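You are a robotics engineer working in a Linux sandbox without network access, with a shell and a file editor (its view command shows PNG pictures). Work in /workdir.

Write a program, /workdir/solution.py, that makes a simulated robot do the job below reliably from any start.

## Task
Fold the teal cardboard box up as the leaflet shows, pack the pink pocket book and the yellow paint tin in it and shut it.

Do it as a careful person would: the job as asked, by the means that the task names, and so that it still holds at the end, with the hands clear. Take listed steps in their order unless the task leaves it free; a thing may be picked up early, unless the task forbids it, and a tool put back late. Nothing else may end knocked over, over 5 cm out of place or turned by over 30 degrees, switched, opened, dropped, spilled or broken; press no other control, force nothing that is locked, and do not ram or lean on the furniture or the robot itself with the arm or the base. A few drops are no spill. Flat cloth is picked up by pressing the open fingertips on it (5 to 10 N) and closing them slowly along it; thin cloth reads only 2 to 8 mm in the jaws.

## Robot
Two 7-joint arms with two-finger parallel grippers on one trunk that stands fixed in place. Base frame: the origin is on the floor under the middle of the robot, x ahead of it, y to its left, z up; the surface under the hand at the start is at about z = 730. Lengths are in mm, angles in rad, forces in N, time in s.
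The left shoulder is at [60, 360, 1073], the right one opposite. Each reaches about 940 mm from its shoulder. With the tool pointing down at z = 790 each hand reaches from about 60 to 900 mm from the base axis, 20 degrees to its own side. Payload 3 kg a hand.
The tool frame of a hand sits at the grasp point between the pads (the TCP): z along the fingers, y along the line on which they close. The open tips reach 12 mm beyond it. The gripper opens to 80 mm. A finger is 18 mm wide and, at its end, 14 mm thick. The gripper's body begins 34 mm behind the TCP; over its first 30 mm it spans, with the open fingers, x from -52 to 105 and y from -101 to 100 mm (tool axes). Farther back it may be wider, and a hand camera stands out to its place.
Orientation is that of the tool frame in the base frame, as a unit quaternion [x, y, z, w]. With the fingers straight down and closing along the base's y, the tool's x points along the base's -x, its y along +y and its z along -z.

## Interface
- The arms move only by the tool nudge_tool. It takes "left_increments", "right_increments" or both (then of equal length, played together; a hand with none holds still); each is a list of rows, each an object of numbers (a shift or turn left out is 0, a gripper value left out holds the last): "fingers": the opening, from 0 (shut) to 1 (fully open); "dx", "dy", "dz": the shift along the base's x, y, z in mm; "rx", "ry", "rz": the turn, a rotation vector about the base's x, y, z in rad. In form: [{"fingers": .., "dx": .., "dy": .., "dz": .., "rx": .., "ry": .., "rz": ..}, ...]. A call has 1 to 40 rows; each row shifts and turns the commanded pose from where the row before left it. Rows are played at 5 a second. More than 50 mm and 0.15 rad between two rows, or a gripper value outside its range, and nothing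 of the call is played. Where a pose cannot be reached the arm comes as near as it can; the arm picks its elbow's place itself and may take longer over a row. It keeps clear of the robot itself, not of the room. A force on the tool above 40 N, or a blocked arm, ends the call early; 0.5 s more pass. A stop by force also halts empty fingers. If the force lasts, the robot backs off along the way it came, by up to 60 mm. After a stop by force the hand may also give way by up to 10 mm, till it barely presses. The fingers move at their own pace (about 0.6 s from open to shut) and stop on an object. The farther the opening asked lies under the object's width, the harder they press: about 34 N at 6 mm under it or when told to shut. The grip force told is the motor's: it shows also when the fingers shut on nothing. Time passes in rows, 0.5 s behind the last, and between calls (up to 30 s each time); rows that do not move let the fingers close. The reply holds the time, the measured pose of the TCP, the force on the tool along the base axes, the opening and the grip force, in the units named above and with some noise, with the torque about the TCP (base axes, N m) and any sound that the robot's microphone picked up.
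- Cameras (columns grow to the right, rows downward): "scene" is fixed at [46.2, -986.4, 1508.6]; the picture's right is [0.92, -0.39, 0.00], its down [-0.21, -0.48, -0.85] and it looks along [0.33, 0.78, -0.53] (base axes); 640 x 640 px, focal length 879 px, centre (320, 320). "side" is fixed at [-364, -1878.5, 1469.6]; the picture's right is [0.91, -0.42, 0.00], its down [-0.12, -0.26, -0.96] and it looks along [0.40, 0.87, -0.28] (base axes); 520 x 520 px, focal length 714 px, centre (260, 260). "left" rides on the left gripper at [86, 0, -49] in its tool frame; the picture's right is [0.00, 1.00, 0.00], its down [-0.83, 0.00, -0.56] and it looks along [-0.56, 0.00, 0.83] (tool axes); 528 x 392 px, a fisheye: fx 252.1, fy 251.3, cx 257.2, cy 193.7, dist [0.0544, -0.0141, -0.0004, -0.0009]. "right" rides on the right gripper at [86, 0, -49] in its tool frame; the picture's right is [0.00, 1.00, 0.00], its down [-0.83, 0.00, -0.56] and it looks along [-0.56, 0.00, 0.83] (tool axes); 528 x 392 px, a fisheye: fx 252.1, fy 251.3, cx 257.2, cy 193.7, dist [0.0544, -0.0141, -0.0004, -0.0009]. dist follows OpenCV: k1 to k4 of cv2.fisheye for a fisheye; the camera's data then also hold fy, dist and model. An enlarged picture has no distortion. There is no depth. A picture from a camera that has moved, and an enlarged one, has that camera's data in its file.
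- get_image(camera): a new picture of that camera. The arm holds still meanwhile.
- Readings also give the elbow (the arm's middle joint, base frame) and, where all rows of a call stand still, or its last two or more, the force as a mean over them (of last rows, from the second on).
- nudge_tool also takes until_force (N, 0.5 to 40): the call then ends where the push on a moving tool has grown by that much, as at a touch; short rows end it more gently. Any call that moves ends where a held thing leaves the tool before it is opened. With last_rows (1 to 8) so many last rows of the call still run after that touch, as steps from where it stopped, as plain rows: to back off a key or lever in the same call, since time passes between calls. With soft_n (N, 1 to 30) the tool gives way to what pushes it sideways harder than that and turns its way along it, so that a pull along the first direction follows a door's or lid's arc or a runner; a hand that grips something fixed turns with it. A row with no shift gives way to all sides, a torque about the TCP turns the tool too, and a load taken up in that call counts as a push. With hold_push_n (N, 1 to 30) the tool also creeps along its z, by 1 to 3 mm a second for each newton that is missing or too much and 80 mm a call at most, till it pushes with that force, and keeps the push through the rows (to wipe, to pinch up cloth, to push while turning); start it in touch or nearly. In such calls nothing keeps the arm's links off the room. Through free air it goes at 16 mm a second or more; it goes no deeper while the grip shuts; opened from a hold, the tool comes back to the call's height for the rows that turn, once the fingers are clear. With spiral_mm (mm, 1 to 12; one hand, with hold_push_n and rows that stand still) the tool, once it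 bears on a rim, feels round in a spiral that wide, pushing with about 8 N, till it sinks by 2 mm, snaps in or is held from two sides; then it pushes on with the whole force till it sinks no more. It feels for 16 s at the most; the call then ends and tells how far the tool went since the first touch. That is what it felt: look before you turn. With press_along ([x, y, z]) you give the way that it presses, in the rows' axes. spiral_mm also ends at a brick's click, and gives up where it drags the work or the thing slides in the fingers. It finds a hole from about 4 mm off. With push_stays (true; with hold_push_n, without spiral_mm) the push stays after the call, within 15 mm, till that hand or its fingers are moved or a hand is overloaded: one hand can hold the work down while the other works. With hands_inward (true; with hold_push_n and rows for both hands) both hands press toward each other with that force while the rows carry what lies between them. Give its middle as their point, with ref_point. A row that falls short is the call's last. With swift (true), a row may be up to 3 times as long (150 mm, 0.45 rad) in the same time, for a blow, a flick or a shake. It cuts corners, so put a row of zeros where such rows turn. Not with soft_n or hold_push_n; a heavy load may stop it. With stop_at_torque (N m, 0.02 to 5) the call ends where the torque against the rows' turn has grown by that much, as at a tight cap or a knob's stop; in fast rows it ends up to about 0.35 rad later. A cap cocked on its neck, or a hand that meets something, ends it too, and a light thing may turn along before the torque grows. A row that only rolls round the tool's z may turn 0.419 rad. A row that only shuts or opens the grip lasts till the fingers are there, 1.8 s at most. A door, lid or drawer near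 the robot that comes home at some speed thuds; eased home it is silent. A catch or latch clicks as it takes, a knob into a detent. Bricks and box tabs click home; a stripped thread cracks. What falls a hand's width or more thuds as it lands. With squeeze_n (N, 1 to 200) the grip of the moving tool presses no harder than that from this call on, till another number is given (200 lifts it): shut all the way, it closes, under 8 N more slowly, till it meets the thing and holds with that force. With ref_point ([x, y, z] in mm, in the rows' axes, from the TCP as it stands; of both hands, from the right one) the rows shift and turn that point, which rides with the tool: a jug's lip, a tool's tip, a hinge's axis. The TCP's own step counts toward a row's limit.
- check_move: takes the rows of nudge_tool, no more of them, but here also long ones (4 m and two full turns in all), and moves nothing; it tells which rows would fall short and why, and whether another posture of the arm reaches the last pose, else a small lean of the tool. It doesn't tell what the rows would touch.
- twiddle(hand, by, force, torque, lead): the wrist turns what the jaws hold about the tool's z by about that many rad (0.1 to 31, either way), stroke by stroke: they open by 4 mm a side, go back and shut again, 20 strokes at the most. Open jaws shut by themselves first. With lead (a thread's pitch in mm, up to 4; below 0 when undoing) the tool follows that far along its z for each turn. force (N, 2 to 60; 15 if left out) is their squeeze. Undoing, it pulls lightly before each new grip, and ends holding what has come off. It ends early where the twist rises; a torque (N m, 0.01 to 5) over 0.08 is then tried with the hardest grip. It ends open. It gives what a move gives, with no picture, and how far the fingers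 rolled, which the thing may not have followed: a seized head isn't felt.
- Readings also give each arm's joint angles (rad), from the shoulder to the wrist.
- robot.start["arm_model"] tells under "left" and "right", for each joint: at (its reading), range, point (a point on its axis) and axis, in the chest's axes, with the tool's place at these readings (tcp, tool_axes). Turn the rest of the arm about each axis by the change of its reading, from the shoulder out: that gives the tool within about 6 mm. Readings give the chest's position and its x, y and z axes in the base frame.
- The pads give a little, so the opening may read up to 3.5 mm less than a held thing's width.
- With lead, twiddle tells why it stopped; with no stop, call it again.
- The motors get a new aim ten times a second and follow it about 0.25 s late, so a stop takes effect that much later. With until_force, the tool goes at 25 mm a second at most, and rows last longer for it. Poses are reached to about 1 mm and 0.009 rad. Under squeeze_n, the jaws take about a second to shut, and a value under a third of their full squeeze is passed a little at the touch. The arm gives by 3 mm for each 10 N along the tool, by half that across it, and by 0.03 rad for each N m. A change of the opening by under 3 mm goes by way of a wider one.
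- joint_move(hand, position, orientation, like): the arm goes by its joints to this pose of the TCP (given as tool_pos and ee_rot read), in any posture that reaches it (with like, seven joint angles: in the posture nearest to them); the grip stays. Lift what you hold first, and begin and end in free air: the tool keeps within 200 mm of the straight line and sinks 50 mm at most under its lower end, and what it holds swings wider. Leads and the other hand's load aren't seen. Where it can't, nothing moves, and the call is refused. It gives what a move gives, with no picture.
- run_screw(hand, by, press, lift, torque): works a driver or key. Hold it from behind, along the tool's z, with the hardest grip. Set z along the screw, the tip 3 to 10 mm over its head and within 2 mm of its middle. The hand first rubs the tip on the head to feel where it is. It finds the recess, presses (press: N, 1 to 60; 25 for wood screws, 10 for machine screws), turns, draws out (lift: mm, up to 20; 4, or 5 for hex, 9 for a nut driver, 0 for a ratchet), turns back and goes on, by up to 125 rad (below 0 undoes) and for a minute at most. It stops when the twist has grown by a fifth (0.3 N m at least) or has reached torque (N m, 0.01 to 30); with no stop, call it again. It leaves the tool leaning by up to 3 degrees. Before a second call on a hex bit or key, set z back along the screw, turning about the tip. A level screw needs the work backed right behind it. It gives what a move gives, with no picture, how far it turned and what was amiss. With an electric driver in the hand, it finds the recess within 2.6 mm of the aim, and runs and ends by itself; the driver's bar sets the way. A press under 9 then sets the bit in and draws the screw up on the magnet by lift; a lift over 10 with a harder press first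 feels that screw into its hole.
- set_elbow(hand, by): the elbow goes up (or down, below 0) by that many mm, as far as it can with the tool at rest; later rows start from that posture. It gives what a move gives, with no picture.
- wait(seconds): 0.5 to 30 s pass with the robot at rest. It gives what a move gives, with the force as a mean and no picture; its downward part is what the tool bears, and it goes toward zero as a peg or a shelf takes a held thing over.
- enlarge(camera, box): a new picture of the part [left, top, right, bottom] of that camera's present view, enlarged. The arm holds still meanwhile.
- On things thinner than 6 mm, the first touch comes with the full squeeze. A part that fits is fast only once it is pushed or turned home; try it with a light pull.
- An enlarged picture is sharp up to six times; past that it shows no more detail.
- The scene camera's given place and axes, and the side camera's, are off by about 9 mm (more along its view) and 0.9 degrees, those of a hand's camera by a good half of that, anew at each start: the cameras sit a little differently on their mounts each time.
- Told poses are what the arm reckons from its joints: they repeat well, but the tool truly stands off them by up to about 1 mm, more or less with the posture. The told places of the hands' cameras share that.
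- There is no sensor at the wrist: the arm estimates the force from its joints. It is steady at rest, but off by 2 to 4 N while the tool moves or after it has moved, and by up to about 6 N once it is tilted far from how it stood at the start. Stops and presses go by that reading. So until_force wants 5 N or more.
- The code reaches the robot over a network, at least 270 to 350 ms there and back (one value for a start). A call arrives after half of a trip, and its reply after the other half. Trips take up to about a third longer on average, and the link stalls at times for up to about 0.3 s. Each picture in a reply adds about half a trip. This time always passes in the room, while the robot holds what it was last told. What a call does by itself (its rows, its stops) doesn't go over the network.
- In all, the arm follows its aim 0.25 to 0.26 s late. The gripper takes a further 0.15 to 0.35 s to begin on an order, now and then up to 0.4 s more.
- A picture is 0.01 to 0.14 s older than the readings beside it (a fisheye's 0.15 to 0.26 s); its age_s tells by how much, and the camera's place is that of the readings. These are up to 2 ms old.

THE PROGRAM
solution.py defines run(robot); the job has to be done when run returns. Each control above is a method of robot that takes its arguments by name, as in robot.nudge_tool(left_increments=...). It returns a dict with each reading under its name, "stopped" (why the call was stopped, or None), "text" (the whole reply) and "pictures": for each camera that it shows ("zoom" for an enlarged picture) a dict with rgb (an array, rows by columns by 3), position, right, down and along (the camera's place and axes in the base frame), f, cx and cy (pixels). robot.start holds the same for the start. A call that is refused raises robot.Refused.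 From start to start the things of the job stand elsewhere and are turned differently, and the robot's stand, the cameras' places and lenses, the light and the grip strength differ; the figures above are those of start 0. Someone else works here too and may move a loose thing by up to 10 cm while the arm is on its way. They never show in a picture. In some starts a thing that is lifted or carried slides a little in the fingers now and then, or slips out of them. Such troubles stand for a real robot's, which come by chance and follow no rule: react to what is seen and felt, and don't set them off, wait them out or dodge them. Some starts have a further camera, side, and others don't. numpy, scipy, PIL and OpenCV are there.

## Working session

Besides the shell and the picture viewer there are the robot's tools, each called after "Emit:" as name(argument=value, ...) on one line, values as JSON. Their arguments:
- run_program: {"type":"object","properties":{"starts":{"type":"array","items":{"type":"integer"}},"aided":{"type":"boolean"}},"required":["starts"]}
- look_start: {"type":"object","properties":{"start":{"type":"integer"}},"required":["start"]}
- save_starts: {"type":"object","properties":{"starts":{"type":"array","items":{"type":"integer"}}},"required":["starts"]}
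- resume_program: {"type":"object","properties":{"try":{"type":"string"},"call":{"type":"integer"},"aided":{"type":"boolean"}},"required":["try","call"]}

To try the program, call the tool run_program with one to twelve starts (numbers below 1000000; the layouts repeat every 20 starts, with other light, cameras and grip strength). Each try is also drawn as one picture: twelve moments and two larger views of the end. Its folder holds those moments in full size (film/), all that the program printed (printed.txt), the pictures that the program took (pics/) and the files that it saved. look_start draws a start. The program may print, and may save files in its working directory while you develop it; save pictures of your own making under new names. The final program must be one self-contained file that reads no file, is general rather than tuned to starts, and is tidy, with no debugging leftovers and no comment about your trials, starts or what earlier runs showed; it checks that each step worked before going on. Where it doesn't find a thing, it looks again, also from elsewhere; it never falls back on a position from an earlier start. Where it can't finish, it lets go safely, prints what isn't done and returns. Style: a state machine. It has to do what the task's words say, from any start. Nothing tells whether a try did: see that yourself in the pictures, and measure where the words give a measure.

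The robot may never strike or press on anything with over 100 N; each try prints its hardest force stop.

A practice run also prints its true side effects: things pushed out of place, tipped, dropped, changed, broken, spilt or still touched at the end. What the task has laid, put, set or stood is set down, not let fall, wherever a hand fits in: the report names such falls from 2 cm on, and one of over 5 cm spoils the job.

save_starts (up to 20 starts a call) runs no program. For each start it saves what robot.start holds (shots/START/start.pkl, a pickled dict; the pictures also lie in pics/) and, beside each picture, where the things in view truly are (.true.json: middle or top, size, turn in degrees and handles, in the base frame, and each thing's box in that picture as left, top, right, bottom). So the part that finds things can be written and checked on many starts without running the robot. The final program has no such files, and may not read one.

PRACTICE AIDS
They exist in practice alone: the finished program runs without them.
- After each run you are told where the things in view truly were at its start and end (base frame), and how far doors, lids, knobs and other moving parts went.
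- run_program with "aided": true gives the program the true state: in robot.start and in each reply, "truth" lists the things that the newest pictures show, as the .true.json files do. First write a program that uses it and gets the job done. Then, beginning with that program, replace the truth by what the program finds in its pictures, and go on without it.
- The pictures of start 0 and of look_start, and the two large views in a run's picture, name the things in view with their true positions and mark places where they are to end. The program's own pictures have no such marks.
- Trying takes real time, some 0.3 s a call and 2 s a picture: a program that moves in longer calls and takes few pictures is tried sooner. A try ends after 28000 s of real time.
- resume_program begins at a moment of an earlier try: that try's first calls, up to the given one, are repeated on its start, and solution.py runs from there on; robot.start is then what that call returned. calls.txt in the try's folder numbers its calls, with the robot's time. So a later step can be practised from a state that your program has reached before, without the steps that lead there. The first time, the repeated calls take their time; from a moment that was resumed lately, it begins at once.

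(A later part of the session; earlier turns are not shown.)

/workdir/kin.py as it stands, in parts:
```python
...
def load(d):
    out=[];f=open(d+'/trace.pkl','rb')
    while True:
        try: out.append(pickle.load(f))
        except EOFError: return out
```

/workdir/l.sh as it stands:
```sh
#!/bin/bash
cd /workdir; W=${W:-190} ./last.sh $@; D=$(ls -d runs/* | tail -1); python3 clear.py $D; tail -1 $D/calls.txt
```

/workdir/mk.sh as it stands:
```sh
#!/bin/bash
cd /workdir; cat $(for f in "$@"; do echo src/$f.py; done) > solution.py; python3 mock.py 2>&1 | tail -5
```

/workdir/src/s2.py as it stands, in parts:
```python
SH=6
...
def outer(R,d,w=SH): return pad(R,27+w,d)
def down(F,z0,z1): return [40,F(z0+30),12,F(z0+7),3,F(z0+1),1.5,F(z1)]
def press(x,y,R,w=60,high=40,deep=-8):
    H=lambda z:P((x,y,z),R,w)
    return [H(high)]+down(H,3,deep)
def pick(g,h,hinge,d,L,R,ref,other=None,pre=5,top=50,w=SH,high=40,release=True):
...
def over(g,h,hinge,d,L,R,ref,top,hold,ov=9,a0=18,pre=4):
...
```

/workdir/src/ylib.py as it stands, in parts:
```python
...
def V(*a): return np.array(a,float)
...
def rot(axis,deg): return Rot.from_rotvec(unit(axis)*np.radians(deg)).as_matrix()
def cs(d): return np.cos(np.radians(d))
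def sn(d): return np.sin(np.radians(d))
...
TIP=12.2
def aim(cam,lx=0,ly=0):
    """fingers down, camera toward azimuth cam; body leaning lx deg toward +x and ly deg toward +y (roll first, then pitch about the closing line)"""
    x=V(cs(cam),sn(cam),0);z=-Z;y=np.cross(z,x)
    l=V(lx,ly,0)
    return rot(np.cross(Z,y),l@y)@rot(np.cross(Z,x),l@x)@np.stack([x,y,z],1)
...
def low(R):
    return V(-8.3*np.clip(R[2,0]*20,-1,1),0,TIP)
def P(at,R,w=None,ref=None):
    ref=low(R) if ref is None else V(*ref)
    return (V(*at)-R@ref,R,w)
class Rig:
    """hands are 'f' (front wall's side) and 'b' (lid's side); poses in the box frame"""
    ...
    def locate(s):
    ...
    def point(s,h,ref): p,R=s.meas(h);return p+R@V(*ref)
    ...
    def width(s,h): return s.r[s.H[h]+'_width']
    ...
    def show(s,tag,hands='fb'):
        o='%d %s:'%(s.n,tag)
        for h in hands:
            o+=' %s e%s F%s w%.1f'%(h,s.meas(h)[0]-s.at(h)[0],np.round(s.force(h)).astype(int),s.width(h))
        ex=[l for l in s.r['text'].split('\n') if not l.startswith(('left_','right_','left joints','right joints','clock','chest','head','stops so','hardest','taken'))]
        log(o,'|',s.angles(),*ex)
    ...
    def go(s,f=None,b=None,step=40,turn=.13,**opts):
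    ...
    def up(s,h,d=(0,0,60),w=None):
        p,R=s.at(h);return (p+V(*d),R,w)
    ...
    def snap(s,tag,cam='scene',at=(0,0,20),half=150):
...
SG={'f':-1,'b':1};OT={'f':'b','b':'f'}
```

```bash
cd /workdir; cat last.sh; cat mock.py; cat mont.py; cat runs/048_start16/log.txt; ls runs/048_start16 runs/048_start16/*/; cat shots/16/pics/000_scene.true.json 2>/dev/null | head -c 6000; ls shots/16 shots/16/pics
```

```text
#!/bin/bash
# shows the log of the newest run and builds a montage of its snaps
cd /workdir; D=$(ls -d runs/* | tail -1); echo $D; cut -c1-${W:-230} $D/log.txt | tr -s ' '
ls $D/s[0-9]*.png >/dev/null 2>&1 && python3 mont.py tmp/a.png ${1:-3} ${2:-450} 0 $D/s[0-9]*.png
"""dry run of solution.py against a kinematic stand-in, to catch Python errors"""
import sys,os,pickle,runpy,numpy as np
from scipy.spatial.transform import Rotation as Rot
st=pickle.load(open('/workdir/shots/16/start.pkl','rb'))
import json
tr=json.load(open('/workdir/shots/16/pics/000_scene.true.json'))['things']
for n in('left back ear','left lid wing','right lid wing'): tr.append({'name':'teal cardboard box '+n,'now':0,'pivot':[0,0,0]})
class R:
    class Refused(Exception): pass
    def __init__(s): s.start=dict(st,truth=tr);s.s={k:v for k,v in s.start.items() if k!='pictures'};s.s.update(text='',stopped=None);s.t=0
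    def nudge_tool(s,**k):
        for h in('left','right'):
            for w in k.get(h+'_increments',[]):
                s.s[h+'_tool_pos']=np.array(s.s[h+'_tool_pos'])+[w.get(a,0) for a in('dx','dy','dz')]
                s.s[h+'_ee_rot']=(Rot.from_rotvec([w.get(a,0) for a in('rx','ry','rz')])*Rot.from_quat(s.s[h+'_ee_rot'])).as_quat()
                if 'fingers' in w: s.s[h+'_width']=80*w['fingers']
        s.t+=.9+.2*max(len(k.get(h+'_increments',[])) for h in('left','right'))
        return dict(s.s)
    def wait(s,seconds): s.t+=seconds;return dict(s.s)
    def get_image(s,camera): return {'pictures':{camera:st['pictures'].get(camera,st['pictures']['scene'])},'text':'','stopped':None}
    def enlarge(s,camera,box): return {'pictures':{'zoom':st['pictures']['scene']},'text':'','stopped':None}
os.makedirs('/tmp/mock',exist_ok=True);os.chdir('/tmp/mock')
r=R();runpy.run_path('/workdir/solution.py')['run'](r);print('mock ok, %.0f s'%r.t)
import sys
from PIL import Image, ImageDraw
def mont(files,out,cols=3,w=None,rot=0):
    ims=[Image.open(f).convert('RGB') for f in files]
    if rot: ims=[i.rotate(rot,expand=True) for i in ims]
    if w: ims=[i.resize((w,int(i.height*w/i.width)),Image.LANCZOS) for i in ims]
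    W=max(i.width for i in ims);H=max(i.height for i in ims)
    rows=(len(ims)+cols-1)//cols
    M=Image.new('RGB',(W*cols,H*rows))
    for k,i in enumerate(ims):
        ImageDraw.Draw(i).text((3,3),files[k].split('/')[-1][:-4],fill=(255,255,0))
        M.paste(i,(W*(k%cols),H*(k//cols)))
    M.save(out)
if __name__=='__main__':
    mont(sys.argv[5:],sys.argv[1],int(sys.argv[2]),int(sys.argv[3]) or None,int(sys.argv[4]))
1 b off: f e[0.6 2.  2.4] F[0 2 6] w28.3 b e[ -0.7   1.1 -10.4] F[1 2 0] w77.5 | box [0 0 1] y5 t0 fw=90 iw=43 lbe=86 lfe=90 ls=90 rbe=87 rfe=90 rs=90 wt=98
2 low [-55.5 -51.    8.6]: f e[0.5 1.4 1.7] F[0 1 7] w33.1 | box [-3 -4  1] y5 t0 fw=90 iw=54 lbe=86 lfe=90 ls=90 rbe=87 rfe=90 wt=98
3 27 8 ff5 [-55.8 -50.2   9.1]: f e[0.3 2.2 1.2] F[0 1 2] w29.3 | box [-4  0  2] y5 t0 fw=90 iw=59 lbe=86 lfe=90 ls=90 rbe=87 rfe=90 rs=90 wt=97
4 23 6 ff11 [-55.5 -53.5   9.7]: f e[0.6 1.6 1.9] F[-1  1  5] w26.9 | box [-3 -1  1] y5 t0 fw=90 iw=64 lbe=86 lfe=90 ls=90 rbe=87 rfe=90 wt=95
5 19 5 ff9 [-55.4 -57.   10.9]: f e[0.6 1.6 2.9] F[-1  0  7] w22.6 | box [-3  0  1] y5 t0 fw=90 iw=79 lbe=86 lfe=90 ls=89 rbe=87 rfe=90 wt=84
6 15 3 ff12 [-55.1 -59.2  10.9]: f e[0.9 2.3 3. ] F[0 2 5] w19.7 | box [-3  0  1] y5 t0 fw=89 iw=86 lbe=86 lfe=90 ls=89 rbe=87 rfe=90 wt=80
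7 11 1 ff11 [-55.  -64.3  11.4]: f e[1.1 1.2 3.3] F[0 2 7] w14.4 | box [-3 -1  1] y5 t0 fw=90 iw=101 lbe=85 lfe=90 ls=88 rbe=87 rfe=90 wt=71
8 7 0 ff14 [-54.8 -66.7  10.9]: f e[1.2 1.9 2.9] F[-1  2  4] w9.1 | box [-3  2  2] y5 t0 fw=90 iw=106 lbe=85 lfe=90 ls=88 rbe=87 rfe=90 wt=74
9 3 -1 ff16 [-54.9 -66.8  11. ]: f e[1.1 1.7 3. ] F[0 0 6] w9.4 | box [-3  2  2] y5 t1 bw=-1 fw=90 iw=106 lbe=85 lfe=90 ls=88 rbe=87 rfe=90 wt=74
10 0 -2 ff23 [-55.2 -67.   11.1]: f e[0.8 1.6 3.1] F[0 1 7] w9.1 | box [-4  2  3] y5 t1 bw=-1 fw=90 iw=106 lbe=85 lfe=90 ls=88 rbe=87 rfe=90 wt=74
11 open [-55.4 -56.3   9.2]: f e[0.7 1.8 1.2] F[-1 -1  2] w30.2 | box [-3  1  1] y5 t0 fw=90 iw=102 lbe=85 lfe=90 ls=89 rbe=87 rfe=90 wt=77
12 done: f e[-0.1  1.   1.2] F[0 0 0] w30.2 b e[ -0.7   1.  -10.7] F[ 2  1 -3] w77.5 | box [-3  1  1] y5 t0 fw=90 iw=102 lbe=85 lfe=90 ls=89 rbe=87 rfe=90 wt=77
runs/048_start16:
calls.txt
film
film.png
log.txt
pics
printed.txt
s014_end.png
solution.py
trace.pkl

runs/048_start16/film/:
00_202s.png
01_202s.png
02_214s.png
03_214s.png
04_214s.png
05_226s.png
06_226s.png
07_227s.png
08_227s.png
09_227s.png
10_227s.png
11_227s.png

runs/048_start16/pics/:
106_scene.json
106_scene.png
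107_zoom.json
107_zoom.png
{"time_s": 0.0, "things": [{"name": "teal cardboard box", "centre": [464.0, -48.0, 731.0], "size": [163.0, 153.0, 3.0], "yaw": 3.0, "tilt": 0, "foot_top_z": [730.0, 733.0], "box": [234, 373, 349, 454]}, {"name": "pink pocket book", "centre": [451.0, 388.0, 740.0], "size": [110.0, 54.0, 21.0], "yaw": 88.0, "tilt": 0, "foot_top_z": [730.0, 751.0], "box": [202, 256, 238, 297]}, {"name": "teal cardboard box inside", "top": [464.0, -47.0, 733.0], "size": [136.0, 116.0], "yaw": 3.0}, {"name": "yellow paint tin", "centre": [569.0, 335.0, 739.0], "size": [100.0, 48.0, 19.0], "yaw": -33.0, "tilt": 0, "foot_top_z": [730.0, 749.0], "box": [254, 266, 300, 291]}, {"name": "teal cardboard box right front ear", "centre": [574.0, -145.0, 731.0], "handles": [[571.0, -168.0, 731.0]], "moves": "turns", "axis": [-1.0, -0.05, 0.0], "pivot": [574.0, -116.0, 731.0], "now": -0.0, "shut_open": [90.0, 0.0], "box": [350, 418, 381, 449]}, {"name": "teal cardboard box front wall", "centre": [469.0, -149.0, 731.0], "moves": "turns", "axis": [-1.0, -0.05, 0.0], "pivot": [468.0, -125.0, 731.0], "now": -0.0, "shut_open": [90.0, 0.0], "box": [264, 427, 361, 475]}, {"name": "teal cardboard box wall top", "centre": [470.0, -176.0, 731.0], "moves": "turns", "axis": [-1.0, -0.05, 0.0], "pivot": [470.0, -173.0, 731.0], "now": -0.0, "shut_open": [90.0, 0.0], "box": [276, 446, 360, 476]}, {"name": "teal cardboard box inner wall", "centre": [472.0, -203.0, 731.0], "handles": [[473.0, -219.0, 731.0]], "moves": "turns", "axis": [-1.0, -0.05, 0.0], "pivot": [471.0, -179.0, 731.0], "now": 0.0, "shut_open": [90.0, 0.0], "box": [277, 448, 371, 495]}, {"name": "teal cardboard box right side", "centre": [569.0, -43.0, 731.0], "moves": "turns", "axis": [0.05, -1.0, 0.0], "pivot": [545.0, -44.0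, 731.0], "now": -0.0, "shut_open": [90.0, 0.0], "box": [316, 367, 372, 426]}, {"name": "teal cardboard box left front ear", "centre": [364.0, -156.0, 731.0], "handles": [[375.0, -178.0, 731.0]], "moves": "turns", "axis": [-1.0, -0.05, 0.0], "pivot": [361.0, -127.0, 731.0], "now": -0.0, "shut_open": [90.0, 0.0], "box": [238, 453, 274, 484]}, {"name": "teal cardboard box left side", "centre": [358.0, -54.0, 731.0], "moves": "turns", "axis": [-0.05, 1.0, 0.0], "pivot": [382.0, -52.0, 731.0], "now": -0.0, "shut_open": [90.0, 0.0], "box": [211, 398, 263, 462]}, {"name": "teal cardboard box right back ear", "centre": [564.0, 57.0, 731.0], "handles": [[559.0, 78.0, 731.0]], "moves": "turns", "axis": [1.0, 0.05, 0.0], "pivot": [566.0, 30.0, 731.0], "now": 0.0, "shut_open": [90.0, 0.0], "box": [306, 352, 338, 374]}, {"name": "teal cardboard box back wall", "centre": [459.0, 52.0, 731.0], "moves": "turns", "axis": [1.0, 0.05, 0.0], "pivot": [460.0, 28.0, 731.0], "now": -0.0, "shut_open": [90.0, 0.0], "box": [226, 358, 315, 397]}, {"name": "teal cardboard box lid flap", "centre": [449.0, 239.0, 731.0], "handles": [[448.0, 251.0, 731.0]], "moves": "turns", "axis": [1.0, 0.05, 0.0], "pivot": [450.0, 219.0, 731.0], "now": 0.0, "shut_open": [90.0, 0.0], "box": [207, 307, 274, 334]}, {"name": "box leaflet", "centre": [810.0, -33.0, 863.0], "size": [420.0, 193.0, 265.0], "yaw": -80.0, "tilt": 0, "foot_top_z": [730.0, 995.0], "box": [381, 190, 550, 393]}, {"name": "teal cardboard box lid", "centre": [454.0, 148.0, 731.0], "moves": "turns", "axis": [1.0, 0.05, 0.0], "pivot": [457.0, 76.0, 731.0], "now": 0.0, "shut_open": [90.0, 0.0], "box": [205, 316, 303, 380]}]}shots/16:
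pics
start.pkl

shots/16/pics:
000_left.json
000_left.png
000_left.true.json
000_right.json
000_right.png
000_right.true.json
000_scene.json
000_scene.png
000_scene.true.json
000_side.json
000_side.png
000_side.true.json
```

View /workdir/start0/pics/000_scene.png

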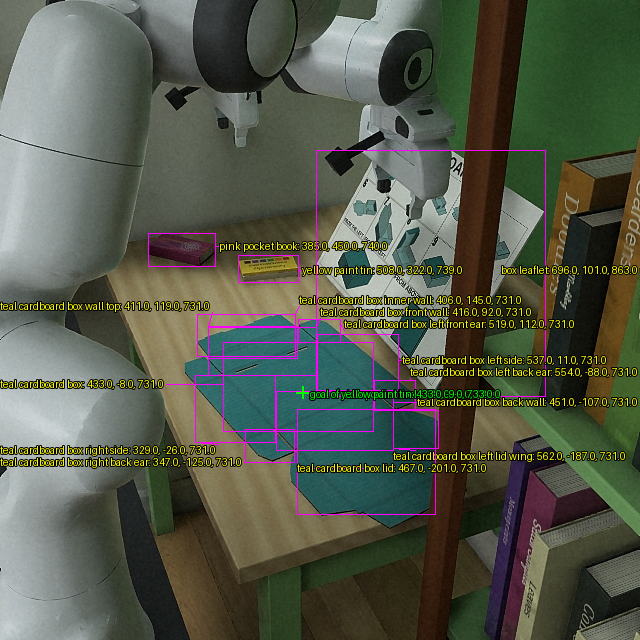

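View /workdir/runs/048_start16/s014_end.png

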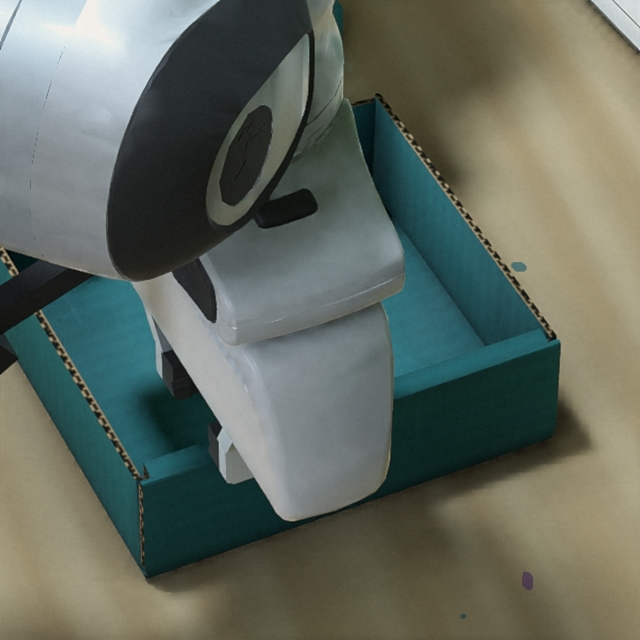

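```bash
cd /workdir; ls tmp pics; cat clear.py; cat kin.py; tail -5 runs/048_start16/calls.txt; python3 - <<'E'
import pickle
f=open('runs/048_start16/trace.pkl','rb')
L=[]
while True:
    try: L.append(pickle.load(f))
    except EOFError: break
r=L[11][2]
print(r['text'])
for t in r['truth']: print(t)
E
```

```text
pics:

tmp:
a.png
b.png
comp.py
g1.py
geo.py
m0.png
m12.png
m18.png
m6.png
ov.py
rect.png
rect.py
rect0.png
sil.py
summ.py
top.py
from kin import *
from scipy.spatial.distance import cdist
def caps(a,b,r,d=12):
    a,b=np.array(a,float),np.array(b,float);n=int(np.linalg.norm(b-a)/d)+2
    return np.c_[np.linspace(a,b,n),np.full(n,r)]
def boxs(lo,hi,r=8):
    ax=[np.linspace(l+r,h-r,max(1,int((h-l-2*r)/9)+2)) for l,h in zip(lo,hi)]
    P=np.stack(np.meshgrid(*ax),-1).reshape(-1,3)
    k=np.zeros(len(P),bool)
    for i in range(3): k|=(P[:,i]==ax[i][0])|(P[:,i]==ax[i][-1])
    return np.c_[P[k],np.full(k.sum(),r)]
PARTS=[('elbow',3,caps((0,0,-60),(0,0,60),60)),('fore',4,np.r_[caps((0,0,-330),(0,0,-190),55),caps((0,40,-170),(0,85,-60),40)]),('bulge',4,caps((0,55,0),(0,85,0),49)),
 ('l6',5,caps((0,0,0),(80,0,0),49)),('wrist',6,caps((0,0,-45),(0,0,75),46)),('pilot',6,caps((0,0,78),(0,60,78),28)),
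 ('body',7,np.r_[boxs((-20,-101,-60),(20,101,-34)),boxs((-27,-101,-100),(27,101,-52),14)]),('block',7,boxs((-52,-15,-82),(-25,15,-44))),
 ('cam',7,np.r_[caps((25,0,-85),(85,0,-72),9),caps((91,-4,-67),(91,4,-67),17)])]
def cloud(h,q,w):
    F=frames(h,q);o=[];n=[]
    fing=np.concatenate([np.r_[caps((0,s*(w/2+7),4),(0,s*(w/2+7),-4),8.5),caps((0,s*(w/2+9),-8),(0,s*(w/2+15),-26),10)] for s in(-1,1)])
    for name,i,S in PARTS+[('finger',7,fing)]:
        if h=='left' and name in('fore','bulge','pilot'): S=S*[1,-1,1,1]
        o.append(np.c_[S[:,:3]@F[i][:3,:3].T+F[i][:3,3],S[:,3]]);n+=[name]*len(S)
    return np.concatenate(o),n
def gap(ql,wl,qr,wr):
    a,na=cloud('left',ql,wl);b,nb=cloud('right',qr,wr)
    D=cdist(a[:,:3],b[:,:3])-a[:,3:]-b[:,3];i,j=np.unravel_index(D.argmin(),D.shape)
    return D[i,j],na[i],nb[j]
if __name__=='__main__':
    import sys
    for d in sys.argv[1:]:
        try: tr=load(d)
        except Exception: continue
        o=[(*gap(r['left_joint angles'],r['left_width'],r['right_joint angles'],r['right_width']),i+1,'other arm' in r['text'],bool(r['stopped'])) for i,(n,k,r) in enumerate(tr) if 'left_width' in r]
        if o: print(d,'min %.0f %s %s call %d'%min(o)[:4],['%.0f %s %s c%d %s'%(*x[:4],'guard' if x[4] else 'stop') for x in o if x[4] or x[5]][:4])
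import numpy as np,pickle
from scipy.spatial.transform import Rotation as Rot
np.set_printoptions(precision=2,suppress=True,linewidth=200)
A=[0,0,0,82.5,-82.5,0,88];D=[333,0,316,0,384,0,0];AL=np.array([0,-1,1,1,-1,1,1])*np.pi/2
LO=np.array([-2.862,-1.728,-2.862,.105,-2.862,-.576,-3.648]);HI=np.array([2.862,1.728,2.862,3.037,2.862,3.124,2.077])
def std(h,q):
    s=1 if h=='right' else -1
    return np.array([s*q[0],q[1],s*q[2],-q[3],s*q[4],np.pi-q[5],s*q[6]])
def frames(h,q):
    T=np.eye(4);T[:3,3]=(60,-360 if h=='right' else 360,740);out=[]
    for a,d,al,t in zip(A,D,AL,std(h,q)):
        ca,sa,c,s=np.cos(al),np.sin(al),np.cos(t),np.sin(t)
        T=T@np.array([[c,-s,0,a],[s*ca,c*ca,-sa,-d*sa],[s*sa,c*sa,ca,d*ca],[0,0,0,1]]);out.append(T)
    out.append(T@np.array([[-1,0,0,0],[0,-1,0,0],[0,0,1,207],[0,0,0,1.]]))
    return out
def ik(h,q,p,R,it=30,W=np.ones(7)):
    q=np.array(q,float);s=1 if h=='right' else -1;sg=np.array([s,1,s,-1,s,-1,s])
    for _ in range(it):
        F=frames(h,q);T=F[-1]
        e=np.r_[(p-T[:3,3])/1000,Rot.from_matrix(R@T[:3,:3].T).as_rotvec()]
        if np.abs(e).max()<1e-4:break
        J=np.array([np.r_[np.cross(f[:3,2],T[:3,3]-f[:3,3])/1000,f[:3,2]] for f in F[:7]]).T*sg*W
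        q=np.clip(q+W*(J.T@np.linalg.solve(J@J.T+1e-5*np.eye(6),e)),LO,HI)
    return q,np.abs(e).max()
def load(d):
    out=[];f=open(d+'/trace.pkl','rb')
    while True:
        try: out.append(pickle.load(f))
        except EOFError: return out
73 221.8 s nudge_tool
74 223.9 s nudge_tool
75 226.3 s nudge_tool
76 226.6 s get_image
77 227.0 s enlarge
clock: 226.3
left_tool_pos: [502.6, 119.4, 815.0]
left_ee_rot: [0.998, 0.043, -0.053, 0.004]
left_force: [2.1, 0.8, -2.5]
left_torque: [-0.14, 0.15, 0.06]
left_width: 77.5
left_finger_force: 0.0
left_joint angles: [-0.243, 0.489, 0.681, 2.299, -0.45, 0.597, -2.272]
left_elbow: [270.9, 358.9, 1322.1]
right_tool_pos: [445.1, -124.8, 806.2]
right_ee_rot: [-0.044, 0.999, -0.001, -0.002]
right_force: [0.0, 0.1, -0.1]
right_torque: [0.07, -0.03, -0.04]
right_width: 30.2
right_finger_force: 0.1
right_joint angles: [0.091, 0.312, 0.394, 2.534, -0.36, 0.342, 0.721]
right_elbow: [225.9, -312.9, 1350.1]
right joints allow a turn about the tool's z of: [2.443, -4.887]
chest position: [0.0, 0.1, 1073.0]
chest axes: [[1.0, 0.0, -0.0001], [0.0, 1.0, 0.0], [0.0001, 0.0, 1.0]]
{'name': 'teal cardboard box', 'centre': [492.0, -47.0, 731.0], 'size': [163.0, 153.0, 3.0], 'yaw': 5.0, 'tilt': 0, 'foot_top_z': [730.0, 733.0]}
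{'name': 'pink pocket book', 'centre': [451.0, 388.0, 740.0], 'size': [110.0, 54.0, 21.0], 'yaw': 88.0, 'tilt': 0, 'foot_top_z': [730.0, 751.0]}
{'name': 'teal cardboard box inside', 'top': [492.0, -45.0, 733.0], 'size': [136.0, 116.0], 'yaw': 5.0}
{'name': 'yellow paint tin', 'centre': [569.0, 335.0, 739.0], 'size': [100.0, 48.0, 19.0], 'yaw': -33.0, 'tilt': 0, 'foot_top_z': [730.0, 749.0]}
{'name': 'teal cardboard box left front ear', 'centre': [446.0, -124.0, 756.0], 'handles': [[469.0, -122.0, 747.0]], 'moves': 'turns', 'axis': [-0.02, 0.0, 1.0], 'pivot': [416.0, -127.0, 756.0], 'now': 89.6, 'shut_open': [90.0, 0.0]}
{'name': 'teal cardboard box wall top', 'centre': [498.0, -120.0, 780.0], 'moves': 'turns', 'axis': [-1.0, -0.09, 0.0], 'pivot': [499.0, -123.0, 780.0], 'now': 76.9, 'shut_open': [90.0, 0.0]}
{'name': 'teal cardboard box inner wall', 'centre': [498.0, -116.0, 757.0], 'handles': [[498.0, -116.0, 742.0]], 'moves': 'turns', 'axis': [-1.0, -0.09, 0.0], 'pivot': [498.0, -117.0, 781.0], 'now': 102.0, 'shut_open': [90.0, 0.0]}
{'name': 'teal cardboard box front wall', 'centre': [499.0, -123.0, 756.0], 'moves': 'turns', 'axis': [-1.0, -0.09, 0.0], 'pivot': [499.0, -123.0, 731.0], 'now': 89.6, 'shut_open': [90.0, 0.0]}
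{'name': 'teal cardboard box lid', 'centre': [475.0, 149.0, 731.0], 'moves': 'turns', 'axis': [1.0, 0.09, 0.0], 'pivot': [481.0, 78.0, 731.0], 'now': 0.0, 'shut_open': [90.0, 0.0]}
{'name': 'teal cardboard box left side', 'centre': [410.0, -54.0, 756.0], 'moves': 'turns', 'axis': [-0.09, 1.0, 0.0], 'pivot': [411.0, -54.0, 731.0], 'now': 88.6, 'shut_open': [90.0, 0.0]}
{'name': 'teal cardboard box back wall', 'centre': [483.0, 54.0, 731.0], 'moves': 'turns', 'axis': [1.0, 0.09, 0.0], 'pivot': [485.0, 30.0, 731.0], 'now': -0.0, 'shut_open': [90.0, 0.0]}
{'name': 'teal cardboard box right back ear', 'centre': [540.0, 33.0, 756.0], 'handles': [[520.0, 32.0, 752.0]], 'moves': 'turns', 'axis': [0.02, 0.0, 1.0], 'pivot': [567.0, 33.0, 756.0], 'now': 86.6, 'shut_open': [90.0, 0.0]}
{'name': 'teal cardboard box right lid wing', 'centre': [570.0, 160.0, 732.0], 'handles': [[582.0, 172.0, 732.0]], 'moves': 'turns', 'axis': [0.09, -1.0, 0.0], 'pivot': [552.0, 156.0, 731.0], 'now': 0.0, 'shut_open': [90.0, 0.0]}
{'name': 'teal cardboard box right front ear', 'centre': [551.0, -115.0, 756.0], 'handles': [[528.0, -117.0, 753.0]], 'moves': 'turns', 'axis': [-0.02, 0.0, -1.0], 'pivot': [580.0, -112.0, 756.0], 'now': 89.6, 'shut_open': [90.0, 0.0]}
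{'name': 'teal cardboard box left back ear', 'centre': [430.0, 24.0, 756.0], 'handles': [[451.0, 27.0, 747.0]], 'moves': 'turns', 'axis': [0.02, 0.0, -1.0], 'pivot': [404.0, 19.0, 756.0], 'now': 85.3, 'shut_open': [90.0, 0.0]}
{'name': 'teal cardboard box left lid wing', 'centre': [380.0, 144.0, 732.0], 'handles': [[365.0, 154.0, 732.0]], 'moves': 'turns', 'axis': [-0.09, 1.0, 0.0], 'pivot': [398.0, 142.0, 731.0], 'now': 0.1, 'shut_open': [90.0, 0.0]}
```

```bash
cd /workdir; cat > src/e14.py <<'E'
def run(robot):
    g=Rig(robot)
    R=aim(180)
    g.go(f=[P((-56,-73,75),R,0),P((0,-73,62),R,0),3,P((0,-73,53),R,0)],b=[g.up('b',(0,60,30)),P((40,260,90),aim(90,0,12),36)]);g.show('above')
    for z in(51,49,47,45,43):
        g.go(f=P((0,-73,z),R,0),step=1);g.show('press %d'%z,'f')
    g.go(f=[4,P((0,-73,60),R,0),40,P((0,-73,100),R,0),P((-60,0,110),aim(-90,0,-8),SH),P((-130,185,90),aim(-90,0,-8),SH)]);g.show('off')
    for h,sx,y,yo in(('f',-1,183,257),('b',1,238,163)):
        o=OT[h];g.locate();lean={'f':-8,'b':16}
        R=aim(90*SG[h],-5*sx,lean[h])
        e,z0=pick(g,h,(77.5*sx,y),sx*X,39.5,R,outer(R,-sx*X),press(-46*sx,yo,aim(90*SG[o],0,lean[o]),36,high=62))
        R=aim(90*SG[h],0,lean[h])
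        over(g,h,((77.5+e+1-39.5)*sx,y,z0),sx*X,39.5,R,outer(R,-sx*X),163,6)
        g.go(**{o:[4,g.up(o,(0,0,12)),40,g.up(o,(0,0,70))]});g.show('up')
    g.snap('end',at=(0,150,20))
E
./mk.sh ylib s2 s3 e14
```

```text
mock ok, 105 s
```

Emit:
resume_program(try="048_start16", call=75, aided=true)

```text
start 16: the program ran to its end; ended at 262 s after 15 calls; force stops 0; side effects: bx lid is still touched; bx left dust is still touched; picture: runs/049_start16/film.png
truly, at the start (base frame, mm): teal cardboard box middle [464.0, -48.0, 731.0], turned 3.0 degrees; pink pocket book middle [451.0, 388.0, 740.0], turned 88.0 degrees; teal cardboard box inside top [464.0, -47.0, 733.0], turned 3.0 degrees; yellow paint tin middle [569.0, 335.0, 739.0], turned -33.0 degrees; teal cardboard box right front ear middle [574.0, -145.0, 731.0], turned to -0.0 degrees (shut 90.0, open 0.0); teal cardboard box front wall middle [469.0, -149.0, 731.0], turned to -0.0 degrees (shut 90.0, open 0.0); teal cardboard box wall top middle [470.0, -176.0, 731.0], turned to -0.0 degrees (shut 90.0, open 0.0); teal cardboard box inner wall middle [472.0, -203.0, 731.0], turned to 0.0 degrees (shut 90.0, open 0.0); teal cardboard box right side middle [569.0, -43.0, 731.0], turned to -0.0 degrees (shut 90.0, open 0.0); teal cardboard box left front ear middle [364.0, -156.0, 731.0], turned to -0.0 degrees (shut 90.0, open 0.0); teal cardboard box left side middle [358.0, -54.0, 731.0], turned to -0.0 degrees (shut 90.0, open 0.0); teal cardboard box right back ear middle [564.0, 57.0, 731.0], turned to 0.0 degrees (shut 90.0, open 0.0); teal cardboard box back wall middle [459.0, 52.0, 731.0], turned to -0.0 degrees (shut 90.0, open 0.0); teal cardboard box lid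 flap middle [449.0, 239.0, 731.0], turned to 0.0 degrees (shut 90.0, open 0.0); box leaflet middle [810.0, -33.0, 863.0], turned -80.0 degrees; teal cardboard box lid middle [454.0, 148.0, 731.0], turned to 0.0 degrees (shut 90.0, open 0.0)
truly, at the end (base frame, mm): teal cardboard box middle [502.0, -45.0, 732.0], turned 6.0 degrees; pink pocket book middle [451.0, 388.0, 740.0], turned 88.0 degrees; teal cardboard box inside top [502.0, -44.0, 733.0], turned 6.0 degrees; yellow paint tin middle [569.0, 335.0, 739.0], turned -33.0 degrees; teal cardboard box left lid wing middle [390.0, 144.0, 741.0], turned to 31.4 degrees (shut 90.0, open 0.0); teal cardboard box lid flap middle [473.0, 240.0, 731.0], turned to 0.3 degrees (shut 90.0, open 0.0); teal cardboard box lid middle [482.0, 150.0, 731.0], turned to -0.0 degrees (shut 90.0, open 0.0); teal cardboard box right lid wing middle [577.0, 163.0, 731.0], turned to 0.3 degrees (shut 90.0, open 0.0); teal cardboard box left back ear middle [440.0, 24.0, 756.0], turned to 85.2 degrees (shut 90.0, open 0.0); teal cardboard box back wall middle [492.0, 55.0, 731.0], turned to -0.0 degrees (shut 90.0, open 0.0); teal cardboard box right back ear middle [549.0, 35.0, 756.0], turned to 86.5 degrees (shut 90.0, open 0.0); teal cardboard box left side middle [421.0, -54.0, 756.0], turned to 89.1 degrees (shut 90.0, open 0.0); teal cardboard box right side middle [584.0, -37.0, 756.0], turned to 89.1 degrees (shut 90.0, open 0.0); teal cardboard box left front ear middle [458.0, -124.0, 756.0], turned to 89.6 degrees (shut 90.0, open 0.0); teal cardboard box inner wall middle [510.0, -115.0, 756.0], turned to 92.0 degrees (shut 90.0, open 0.0); teal cardboard box wall top middle [510.0, -118.0, 780.0], turned to 87.1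 degrees (shut 90.0, open 0.0)
truly, parts that move: teal cardboard box right front ear turns from 90 (shut) to 0 (open) degrees: -0 at the start, -0 to 90.7 on the way, 90.7 at the end; teal cardboard box front wall turns from 90 (shut) to 0 (open) degrees: -0 at the start, -0 to 90.5 on the way, 90.5 at the end; teal cardboard box wall top turns from 90 (shut) to 0 (open) degrees: -0 at the start, -0 to 98.4 on the way, 87.1 at the end; teal cardboard box inner wall turns from 90 (shut) to 0 (open) degrees: 0 at the start, 0 to 106 on the way, 92 at the end; teal cardboard box right side turns from 90 (shut) to 0 (open) degrees: -0 at the start, -0 to 90.4 on the way, 89.1 at the end; teal cardboard box left front ear turns from 90 (shut) to 0 (open) degrees: -0 at the start, -0 to 90.7 on the way, 89.6 at the end; teal cardboard box left side turns from 90 (shut) to 0 (open) degrees: -0 at the start, -0 to 90.4 on the way, 89.1 at the end; teal cardboard box right back ear turns from 90 (shut) to 0 (open) degrees: 0 at the start, 0 to 87.1 on the way, 86.5 at the end
```

```bash
cd /workdir; ./l.sh
```

```text
runs/049_start16
1 above: f e[ 0. 0.4 -0.1] F[-1 1 2] w0.0 b e[-0.8 0.1 -0.2] F[1 2 0] w35.5 | box [0 0 2] y5 t0 fw=90 iw=102 lbe=85 lfe=90 ls=89 rbe=87 rfe=90 rs=89 wt=77
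2 press 51: f e[0.1 0.5 1.2] F[-1 0 4] w0.0 | box [0 0 2] y5 t0 fw=90 iw=99 lbe=85 lfe=90 ls=89 rbe=87 rfe=90 rs=89 wt=80
3 press 49: f e[0.1 0.6 2.9] F[-2 -1 9] w0.0 | box [0 0 2] y5 t0 fw=90 iw=98 lbe=85 lfe=90 ls=89 rbe=87 rfe=90 rs=89 wt=80 heard: click, click
4 press 47: f e[0.7 1. 4.5] F[-6 0 14] w0.0 | box [0 0 1] y5 t0 fw=90 iw=98 lbe=85 lfe=90 ls=89 rbe=86 rfe=90 rs=89 wt=81
5 press 45: f e[0.7 1.1 6.1] F[-4 1 18] w0.0 | box [0 1 1] y5 t0 fw=90 iw=95 lbe=85 lfe=90 ls=89 rbe=86 rfe=90 rs=89 wt=84
6 press 43: f e[0.4 1.8 8.1] F[-7 0 23] w0.0 | box [0 1 1] y5 t0 fw=90 iw=92 lbe=85 lfe=91 ls=89 rbe=86 rfe=91 rs=89 wt=87
7 off: f e[ 0.5 0.8 -1.5] F[0 0 0] w6.0 b e[-0.7 0.2 0.1] F[ 3 2 -1] w35.5 | box [0 0 2] y5 t0 iw=92 lbe=85 lfe=90 ls=89 rbe=86 rs=89 wt=87
9 edge: f e[-4.4 0.5 0.1] F[-10 -1 5] w3.6 b e[ 0.2 0.4 10.7] F[-4 0 28] w35.5 | box [0 0 2] y5 t0 iw=92 lbe=85 lfe=90 ls=89 rbe=86 rs=89 wt=87
z0 0.1 edge 38.9 0.0
10 picked: f e[-11.6 -0.6 -15.2] F[-10 -1 -2] w4.3 b e[ 2.3 0.4 10.6] F[-1 2 28] w35.5 | box [4 0 2] y5 t0 iw=92 lbe=85 lfe=90 llw=17 ls=89 rbe=86 rs=89 wt=87
11 rest: f e[ -7.4 0.2 -12.5] F[ 0 -1 2] w6.0 b e[ 2.3 0.4 10.6] F[-1 2 28] w35.5 | box [4 0 2] y5 t0 iw=92 lbe=85 lfe=90 llw=4 ls=89 rbe=86 rs=89 wt=87
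12 SHORT: f e[-52.2 0.2 6.7] F[-20 -6 6] w1.9 b e[ 6.1 1.2 10.9] F[10 4 24] w35.3 | box [10 1 2] y6 t0 iw=92 lbe=85 lfe=90 llw=31 ls=89 rbe=86 rs=89 wt=87 right hand out of reach,
13 SHORT: f e[-52.1 0.2 6.9] F[-20 -5 6] w1.9 b e[0. 0. 0.] F[10 4 24] w35.3 | box [10 1 2] y6 t0 iw=92 lbe=85 lfe=90 llw=31 ls=89 rbe=86 rs=89 wt=87 right hand out of reach, appro
14 SHORT: f e[-52. 0.2 7. ] F[-20 -5 6] w1.9 b e[0. 0. 0.] F[10 4 23] w35.0 | box [10 1 2] y6 t0 iw=92 lbe=85 lfe=90 llw=31 ls=89 rbe=86 rs=89 wt=87 right hand out of reach, appro
15 STOP: f e[-51.8 0.3 7.1] F[-19 -5 6] w1.9 b e[0. 0.1 0. ] F[10 4 23] w35.0 | box [10 1 2] y6 t0 iw=92 lbe=85 lfe=90 llw=31 ls=89 rbe=86 rs=89 wt=87 right hand out of reach, app
runs/049_start16 min 2 bulge wrist call 7 ['9 bulge wrist c12 guard', '9 bulge wrist c13 guard', '9 bulge wrist c14 guard', '9 bulge wrist c15 guard']
90 261.4 s nudge_tool
```

```bash
cd /workdir; for i in 2 3 4 5 6; do echo "== e$i"; cut -c1-200 src/e$i.py | head -32; done
```

```text
== e2
def run(robot):
    g=Rig(robot)
    B=Frame(*g.boxframe())
    RL=tool(90,-22);RR=tool(-90,-22);ref=(0,-13.2,11.3)
    def rep(t):
        p,R=g.meas('right')
        log(g.n,t,'%s ls %.1f'%(B.R.T@(p+R@V(*ref)-B.c),g.T['left side']['now']),'F',g.force('right'),g.T['box']['centre'][0],g.T['box']['tilt'],g.r['stopped'] or '','short' in g.r['text'] or '')
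        if g.r['stopped']: raise SystemExit
    y=-18
    g.go(left=(g.cmd['left'][0]+Z*30,),right=B.pose((-130,-55,60),RR,0,ref))
    g.sync()
    g.go(left=B.pose((70,18,30),RL,0),right=B.pose((-130,y,60),RR,0,ref))
    g.go(left=B.pose((70,18,10),RL,0),right=B.pose((-134,y,12),RR,0,ref),step=15);rep('near')
    g.go(left=B.pose((70,18,1),RL,0),step=1.5);rep('hold');log(g.force('left'))
    log(g.r['left_joint angles'],g.r['right_joint angles'])
    def at(a,r=33):
        # finger corner on the outer face
        if a<107: return B.pose((-81.5-48*cs(a)-1.5-3.5,y,max(5,48*sn(a)-12)),RR,0,ref)
        return B.pose((-81.5-36*cs(a)-1.5*sn(a),y,1.5+36*sn(a)-1.5*cs(a)+3),RR,0,ref)
    for top,hold in((90,0),(90,0),(90,20),(120,0),(150,0),(175,0),(175,10)):
        a0=g.T['left side']['now']-10
        g.go(right=[at(a) for a in np.linspace(a0,top,12)]);rep('top')
        if hold: g.call('wait',seconds=hold);rep('held')
        g.go(right=[at(a) for a in np.linspace(top,top*.4-5,12)]);rep('back')
    for k in(3,30,30):
        g.call('wait',seconds=k);rep('wait')
== e3
def run(robot):
    g=Rig(robot)
    RH=aim(90,0,22)
    g.go(b=P((20,120,200),RH,80),f=P((-90,-60,200),aim(-90,0,-15),80))
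    for s,name in((-1,'left side'),(1,'right side')):
        g.locate()
        R=aim(-90,3*s,-15);ref=pad(R,80,s*X);y=-22
        g.go(b=[P((-20*s,25,80),RH,80),15,P((-20*s,25,10),RH,80),2,P((-20*s,25,-3),RH,80)],
             f=[P((136*s,y,80),R,80,ref),15,P((136*s,y,7),R,80,ref),2,P((136*s,y,-1),R,80,ref)]);g.show('down')
        z0=g.point('f',ref)[2];log('z0',z0)
        for pre in(2.5,4,5.5):
            g.go(f=[P((135*s,y,z0-.8),R,80,ref),P(((129.5-pre)*s,y,z0-.8),R,80,ref)],step=1.5);g.show('edge')
            e=abs(g.point('f',ref)[0]);log('edge',e,pre)
            def arc(a):
                return P((s*(e-48+(48-pre)*cs(a)+1.5*sn(a)),y,z0+48*sn(a)-14*np.clip((a-20)/50,0,1)),R,80,ref)
            for a0,a1 in((0,6),(6,12),(12,24),(24,50),(50,90)):
                g.go(f=[arc(a) for a in np.arange(a0+2,a1+1,2)]);g.show('arc%d'%a1)
                if g.a(name)<a1/2: break
            else: break
            g.go(f=[10,P((138*s,y,20),R,80,ref),3,P((138*s,y,-1),R,80,ref)])
        if g.a(name)<70: return
        hx=s*(e-48)
        g.go(f=[P((hx+s*1.5,y,32),R,w,pad(R,max(w,3),s*X)) for w in(70,60,50,40,30,20,10,0,0,0)]);g.show('grip')
        g.go(b=[10,g.up('b',(0,0,20)),40,g.up('b',(0,120,120))]);g.show('free')
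        p0,R0=g.at('f');h=V(hx,0,1.5)
        def roll(a,w=0):
            Q=rot(Y,-s*(a-87));return (h+Q@(p0-h),Q@R0,w)
        for hold in ((0,30,30,30,30,30) if s<0 else (90,)):
            g.go(f=[roll(a) for a in np.linspace(90,120,8)]);g.show('rolled','f');log(g.r['right_torque'])
            t=time.time()
            for k in range(0,hold,30): g.wait(30)
            log('waited',time.time()-t,g.r['right_torque'],g.a(name),g.r['clock'])
== e4
def run(robot):
    g=Rig(robot)
    RB=aim(90,0,22)
    g.go(b=(V(0,0,100),RB,80),f=P((0,-200,200),aim(-90),80))
    R=aim(-90,0,-15)
    for both in(0,1):
        for x in(-160,-114,-60,0):
            g.go(f=[(V(g.at('f')[0][0],-110,100),R,80),(V(x,-110,100),R,80)],b=(V(0,0,100),RB,80))
            g.go(f=(V(x,0,100),R,80),b=[(V(0,0,100.5),RB,80)] if both else None,step=3,until_force=8)
            log(both,x,g.meas('f')[0],g.meas('b')[0])
== e5
def side(g,s,name):
    RH=aim(90,0,22)
    g.locate()
    R=aim(-90,3*s,-15);ref=pad(R,80,s*X);y=-22
    g.go(b=[P((-20*s,25,80),RH,80),20,P((-20*s,25,10),RH,80),3,P((-20*s,25,-7),RH,80)],
         f=[P((137*s,y,80),R,80,ref),20,P((137*s,y,7),R,80,ref),3,P((137*s,y,-3),R,80,ref),P((137*s,y,-3),R,80,ref),P((137*s,y,-3),R,80,ref),2,P((125*s,y,-3),R,80,ref)]);g.show('edge')
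    e,_,z0=np.abs(g.point('f',ref));z0=g.point('f',ref)[2];log('edge',e,z0)
    pre=5;hx=e-48
    def arc(a): return P((s*(hx+(48-pre)*cs(a)+1.5*sn(a)),y,z0+(48-pre)*sn(a)),R,80,ref)
    g.go(f=[arc(a) for a in np.arange(-3,46,4)]);g.show('picked')
    g.go(f=[arc(a) for a in(37,29,21)]+[P((s*(hx+50),y,z0+14),R,80,ref),P((s*(hx+54),y,z0+8),R,80,ref)]);g.show('rest')
    R2=aim(-90,12*s,-15)
    def at(a):
        w=np.interp(a,(30,90),(80,30));Rr=aim(-90,np.interp(a,(30,90),(12,3))*s,-15)
        if a<90: p=(hx+48*cs(a)+1.5*sn(a)-2,z0+max(2.5,1.5+48*sn(a)-12))
        else: p=(hx+36*cs(a)+1.5*sn(a)-2*sn(a),z0+1.5+36*sn(a)-1.5*cs(a)+2*cs(a))
        return P((s*p[0],y,p[1]),Rr,w,pad(Rr,w,s*X))
    g.go(f=[P((s*(hx+54),y,z0+3),R2,80,ref)]+[at(a) for a in range(15,50,5)]);g.show('45')
    g.go(f=[at(a) for a in range(50,131,8)]);g.show('130')
    for a in(140,145,150,155):
        g.go(f=[at(a)]);g.show(str(a))
    g.wait(5);g.show('held')
    g.go(f=[at(a) for a in range(150,69,-10)]);g.show('back')
    g.go(f=g.up('f',(0,0,50)),b=[5,g.up('b',(0,0,15)),40,g.up('b',(0,0,90))]);g.show('end')
def run(robot):
    g=Rig(robot)
    g.go(b=P((20,120,200),aim(90,0,22),80),f=P((-90,-60,200),aim(-90,0,-15),80))
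    for s,name in((-1,'left side'),(1,'right side')):
        side(g,s,name)
    g.snap('end')
== e6
SG={'f':-1,'b':1};OT={'f':'b','b':'f'}
def pick_side(g,h,edge=129.5,L=48,yc=0):
    s=SG[h];o=OT[h]
    RH=aim(-90*s,0,-18*s);H=lambda z:P((-20*s,yc-26*s,z),RH,80)
    R=aim(90*s,3*s,18*s);ref=pad(R,80,s*X);y=yc+26*s;F=lambda x,z:P((x*s,y,z),R,80,ref)
    g.go(**{o:[H(35),12,H(10),3,H(-7)],h:[F(edge+7,35),12,F(edge+7,7),3,F(edge+7,-3),F(edge+7,-3),F(edge+7,-3),2,F(edge-4.5,-3)]});g.show('edge')
    e,_,z0=g.point(h,ref);e*=s;log('edge',e,z0)
    pre=5;hx=e-L
    def arc(a): return F(hx+(L-pre)*cs(a)+1.5*sn(a),z0+(L-pre)*sn(a))
    g.go(**{h:[arc(a) for a in np.arange(-3,54,4)]});g.show('picked')
    g.go(**{h:[arc(a) for a in(45,37,29)]+[F(hx+L+2,z0+20),F(hx+L+4,35)],o:[H(-7)]*5+[H(0),H(10),H(35)]});g.show('rest')
def squeeze(g,hx=81.5,L=48,yc=0,tops=(140,145,150),hold=10):
    def at(h,a,out=0,up=0):
        s=SG[h];w=np.interp(a,(40,90),(80,30));R=aim(90*s,3*s,18*s)
        if a<87: p=(hx+L*cs(a)+1.5*sn(a),1.5+L*sn(a)-1.5*cs(a)-8)
        else: p=(hx+(L-8)*cs(a)+1.5*sn(a),1.5+(L-8)*sn(a)-1.5*cs(a))
        return P((s*(p[0]+out),yc+24*s,max(3,p[1])+up),R,w,pad(R,w,s*X))
    g.go(**{h:[at(h,0,5,30),12,at(h,0,5),3]+[at(h,a) for a in range(10,50,5)] for h in 'fb'});g.show('45')
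    g.go(**{h:[at(h,a) for a in range(50,91,8)] for h in 'fb'});g.show('90')
    g.go(**{h:[at(h,a) for a in range(98,131,8)] for h in 'fb'});g.show('130')
    for a in tops:
        g.go(**{h:at(h,a) for h in 'fb'});g.show(str(a))
    g.wait(hold);g.show('held')
    g.go(**{h:[at(h,a) for a in range(tops[-1]-10,69,-10)]+[at(h,70,0,50)] for h in 'fb'});g.show('end')
def run(robot):
    g=Rig(robot)
    g.go(b=P((20,90,120),aim(90,0,18),80),f=P((-90,-60,120),aim(-90,0,-18),80))
    for h in 'fb':
        g.locate();pick_side(g,h)
    g.locate();squeeze(g)
    g.snap('end')
```

```bash
cd /workdir; cat > src/s4.py <<'E'
def scoop(g,h,hinge,d,L,cam,top,hold,W=76,deep=7,sq=12,rho=24,pitch=0,gap=4):
    """one finger pins the card, the other lifts the panel's edge as the hand rolls"""
    hinge=V(*hinge,0);t=np.cross(Z,d);c=V(cs(cam),sn(cam),0)
    R0=aim(cam,*(pitch*c[:2]));sg=np.sign(R0[:,1]@d);xr=low(R0)[0]
    r0=L+gap-W-14
    def F(roll,w,z,wc=None,r=None):
        R=rot(t,-roll)@R0
        return P(hinge+d*(r0 if r is None else r)+Z*z,R,w if wc is None else wc,(xr,-sg*(w/2+14),TIP))
    def rz(ref): p=g.point(h,ref)-hinge;return V(p@d,p[2])
    def sh(tag):
        w=g.width(h);g.show('%s in%s out%s ff%.0f'%(tag,rz((xr,-sg*(w/2+14),TIP)),rz((xr,sg*w/2,TIP)),g.r[g.H[h]+'_finger_force']),h)
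    g.go(**{h:[F(0,W,62)]+down(lambda z:F(0,W,z),3,3-deep)});sh('down')
    g.go(**{h:[F(0,W-gap,3-deep,W-gap-8)]*5},squeeze_n=sq);sh('edge')
    w0=g.width(h);A=w0+14-L
    def geo(roll):
        s=A*cs(roll)+np.sqrt(max(0,L*L-(A*sn(roll))**2));return s-14
    for a,b in((0,4),(4,8),(8,14),(14,20)):
        g.go(**{h:[F(r,geo(r),3-deep,geo(r)-8) for r in np.linspace(a,b,4)[1:]]});sh('roll%d'%b)
    for w in(55,45,35,25,15,8,3):
        g.go(**{h:[F(rho,w+5,3-deep),F(rho,w,3-deep)]},squeeze_n=200);sh('w%d'%w)
    g.go(**{h:[F(rho,w,3-deep) for w in range(10,60,8)]});sh('back')
    g.go(**{h:[4,F(rho,58,8),40,F(0,58,70)]});sh('up')
E
cat > src/e15.py <<'E'
def run(robot):
    g=Rig(robot)
    g.go(f=[P((-60,-50,120),aim(-90),SH),P((-60,-150,120),aim(-90),SH)])
    scoop(g,'b',(77.5,210),X,39.5,90,160,5)
    g.locate()
    scoop(g,'b',(-77.5,210),-X,39.5,90,160,5)
    g.snap('end',at=(0,150,20))
E
./mk.sh ylib s2 s4 e15
```

```text
mock ok, 57 s
```

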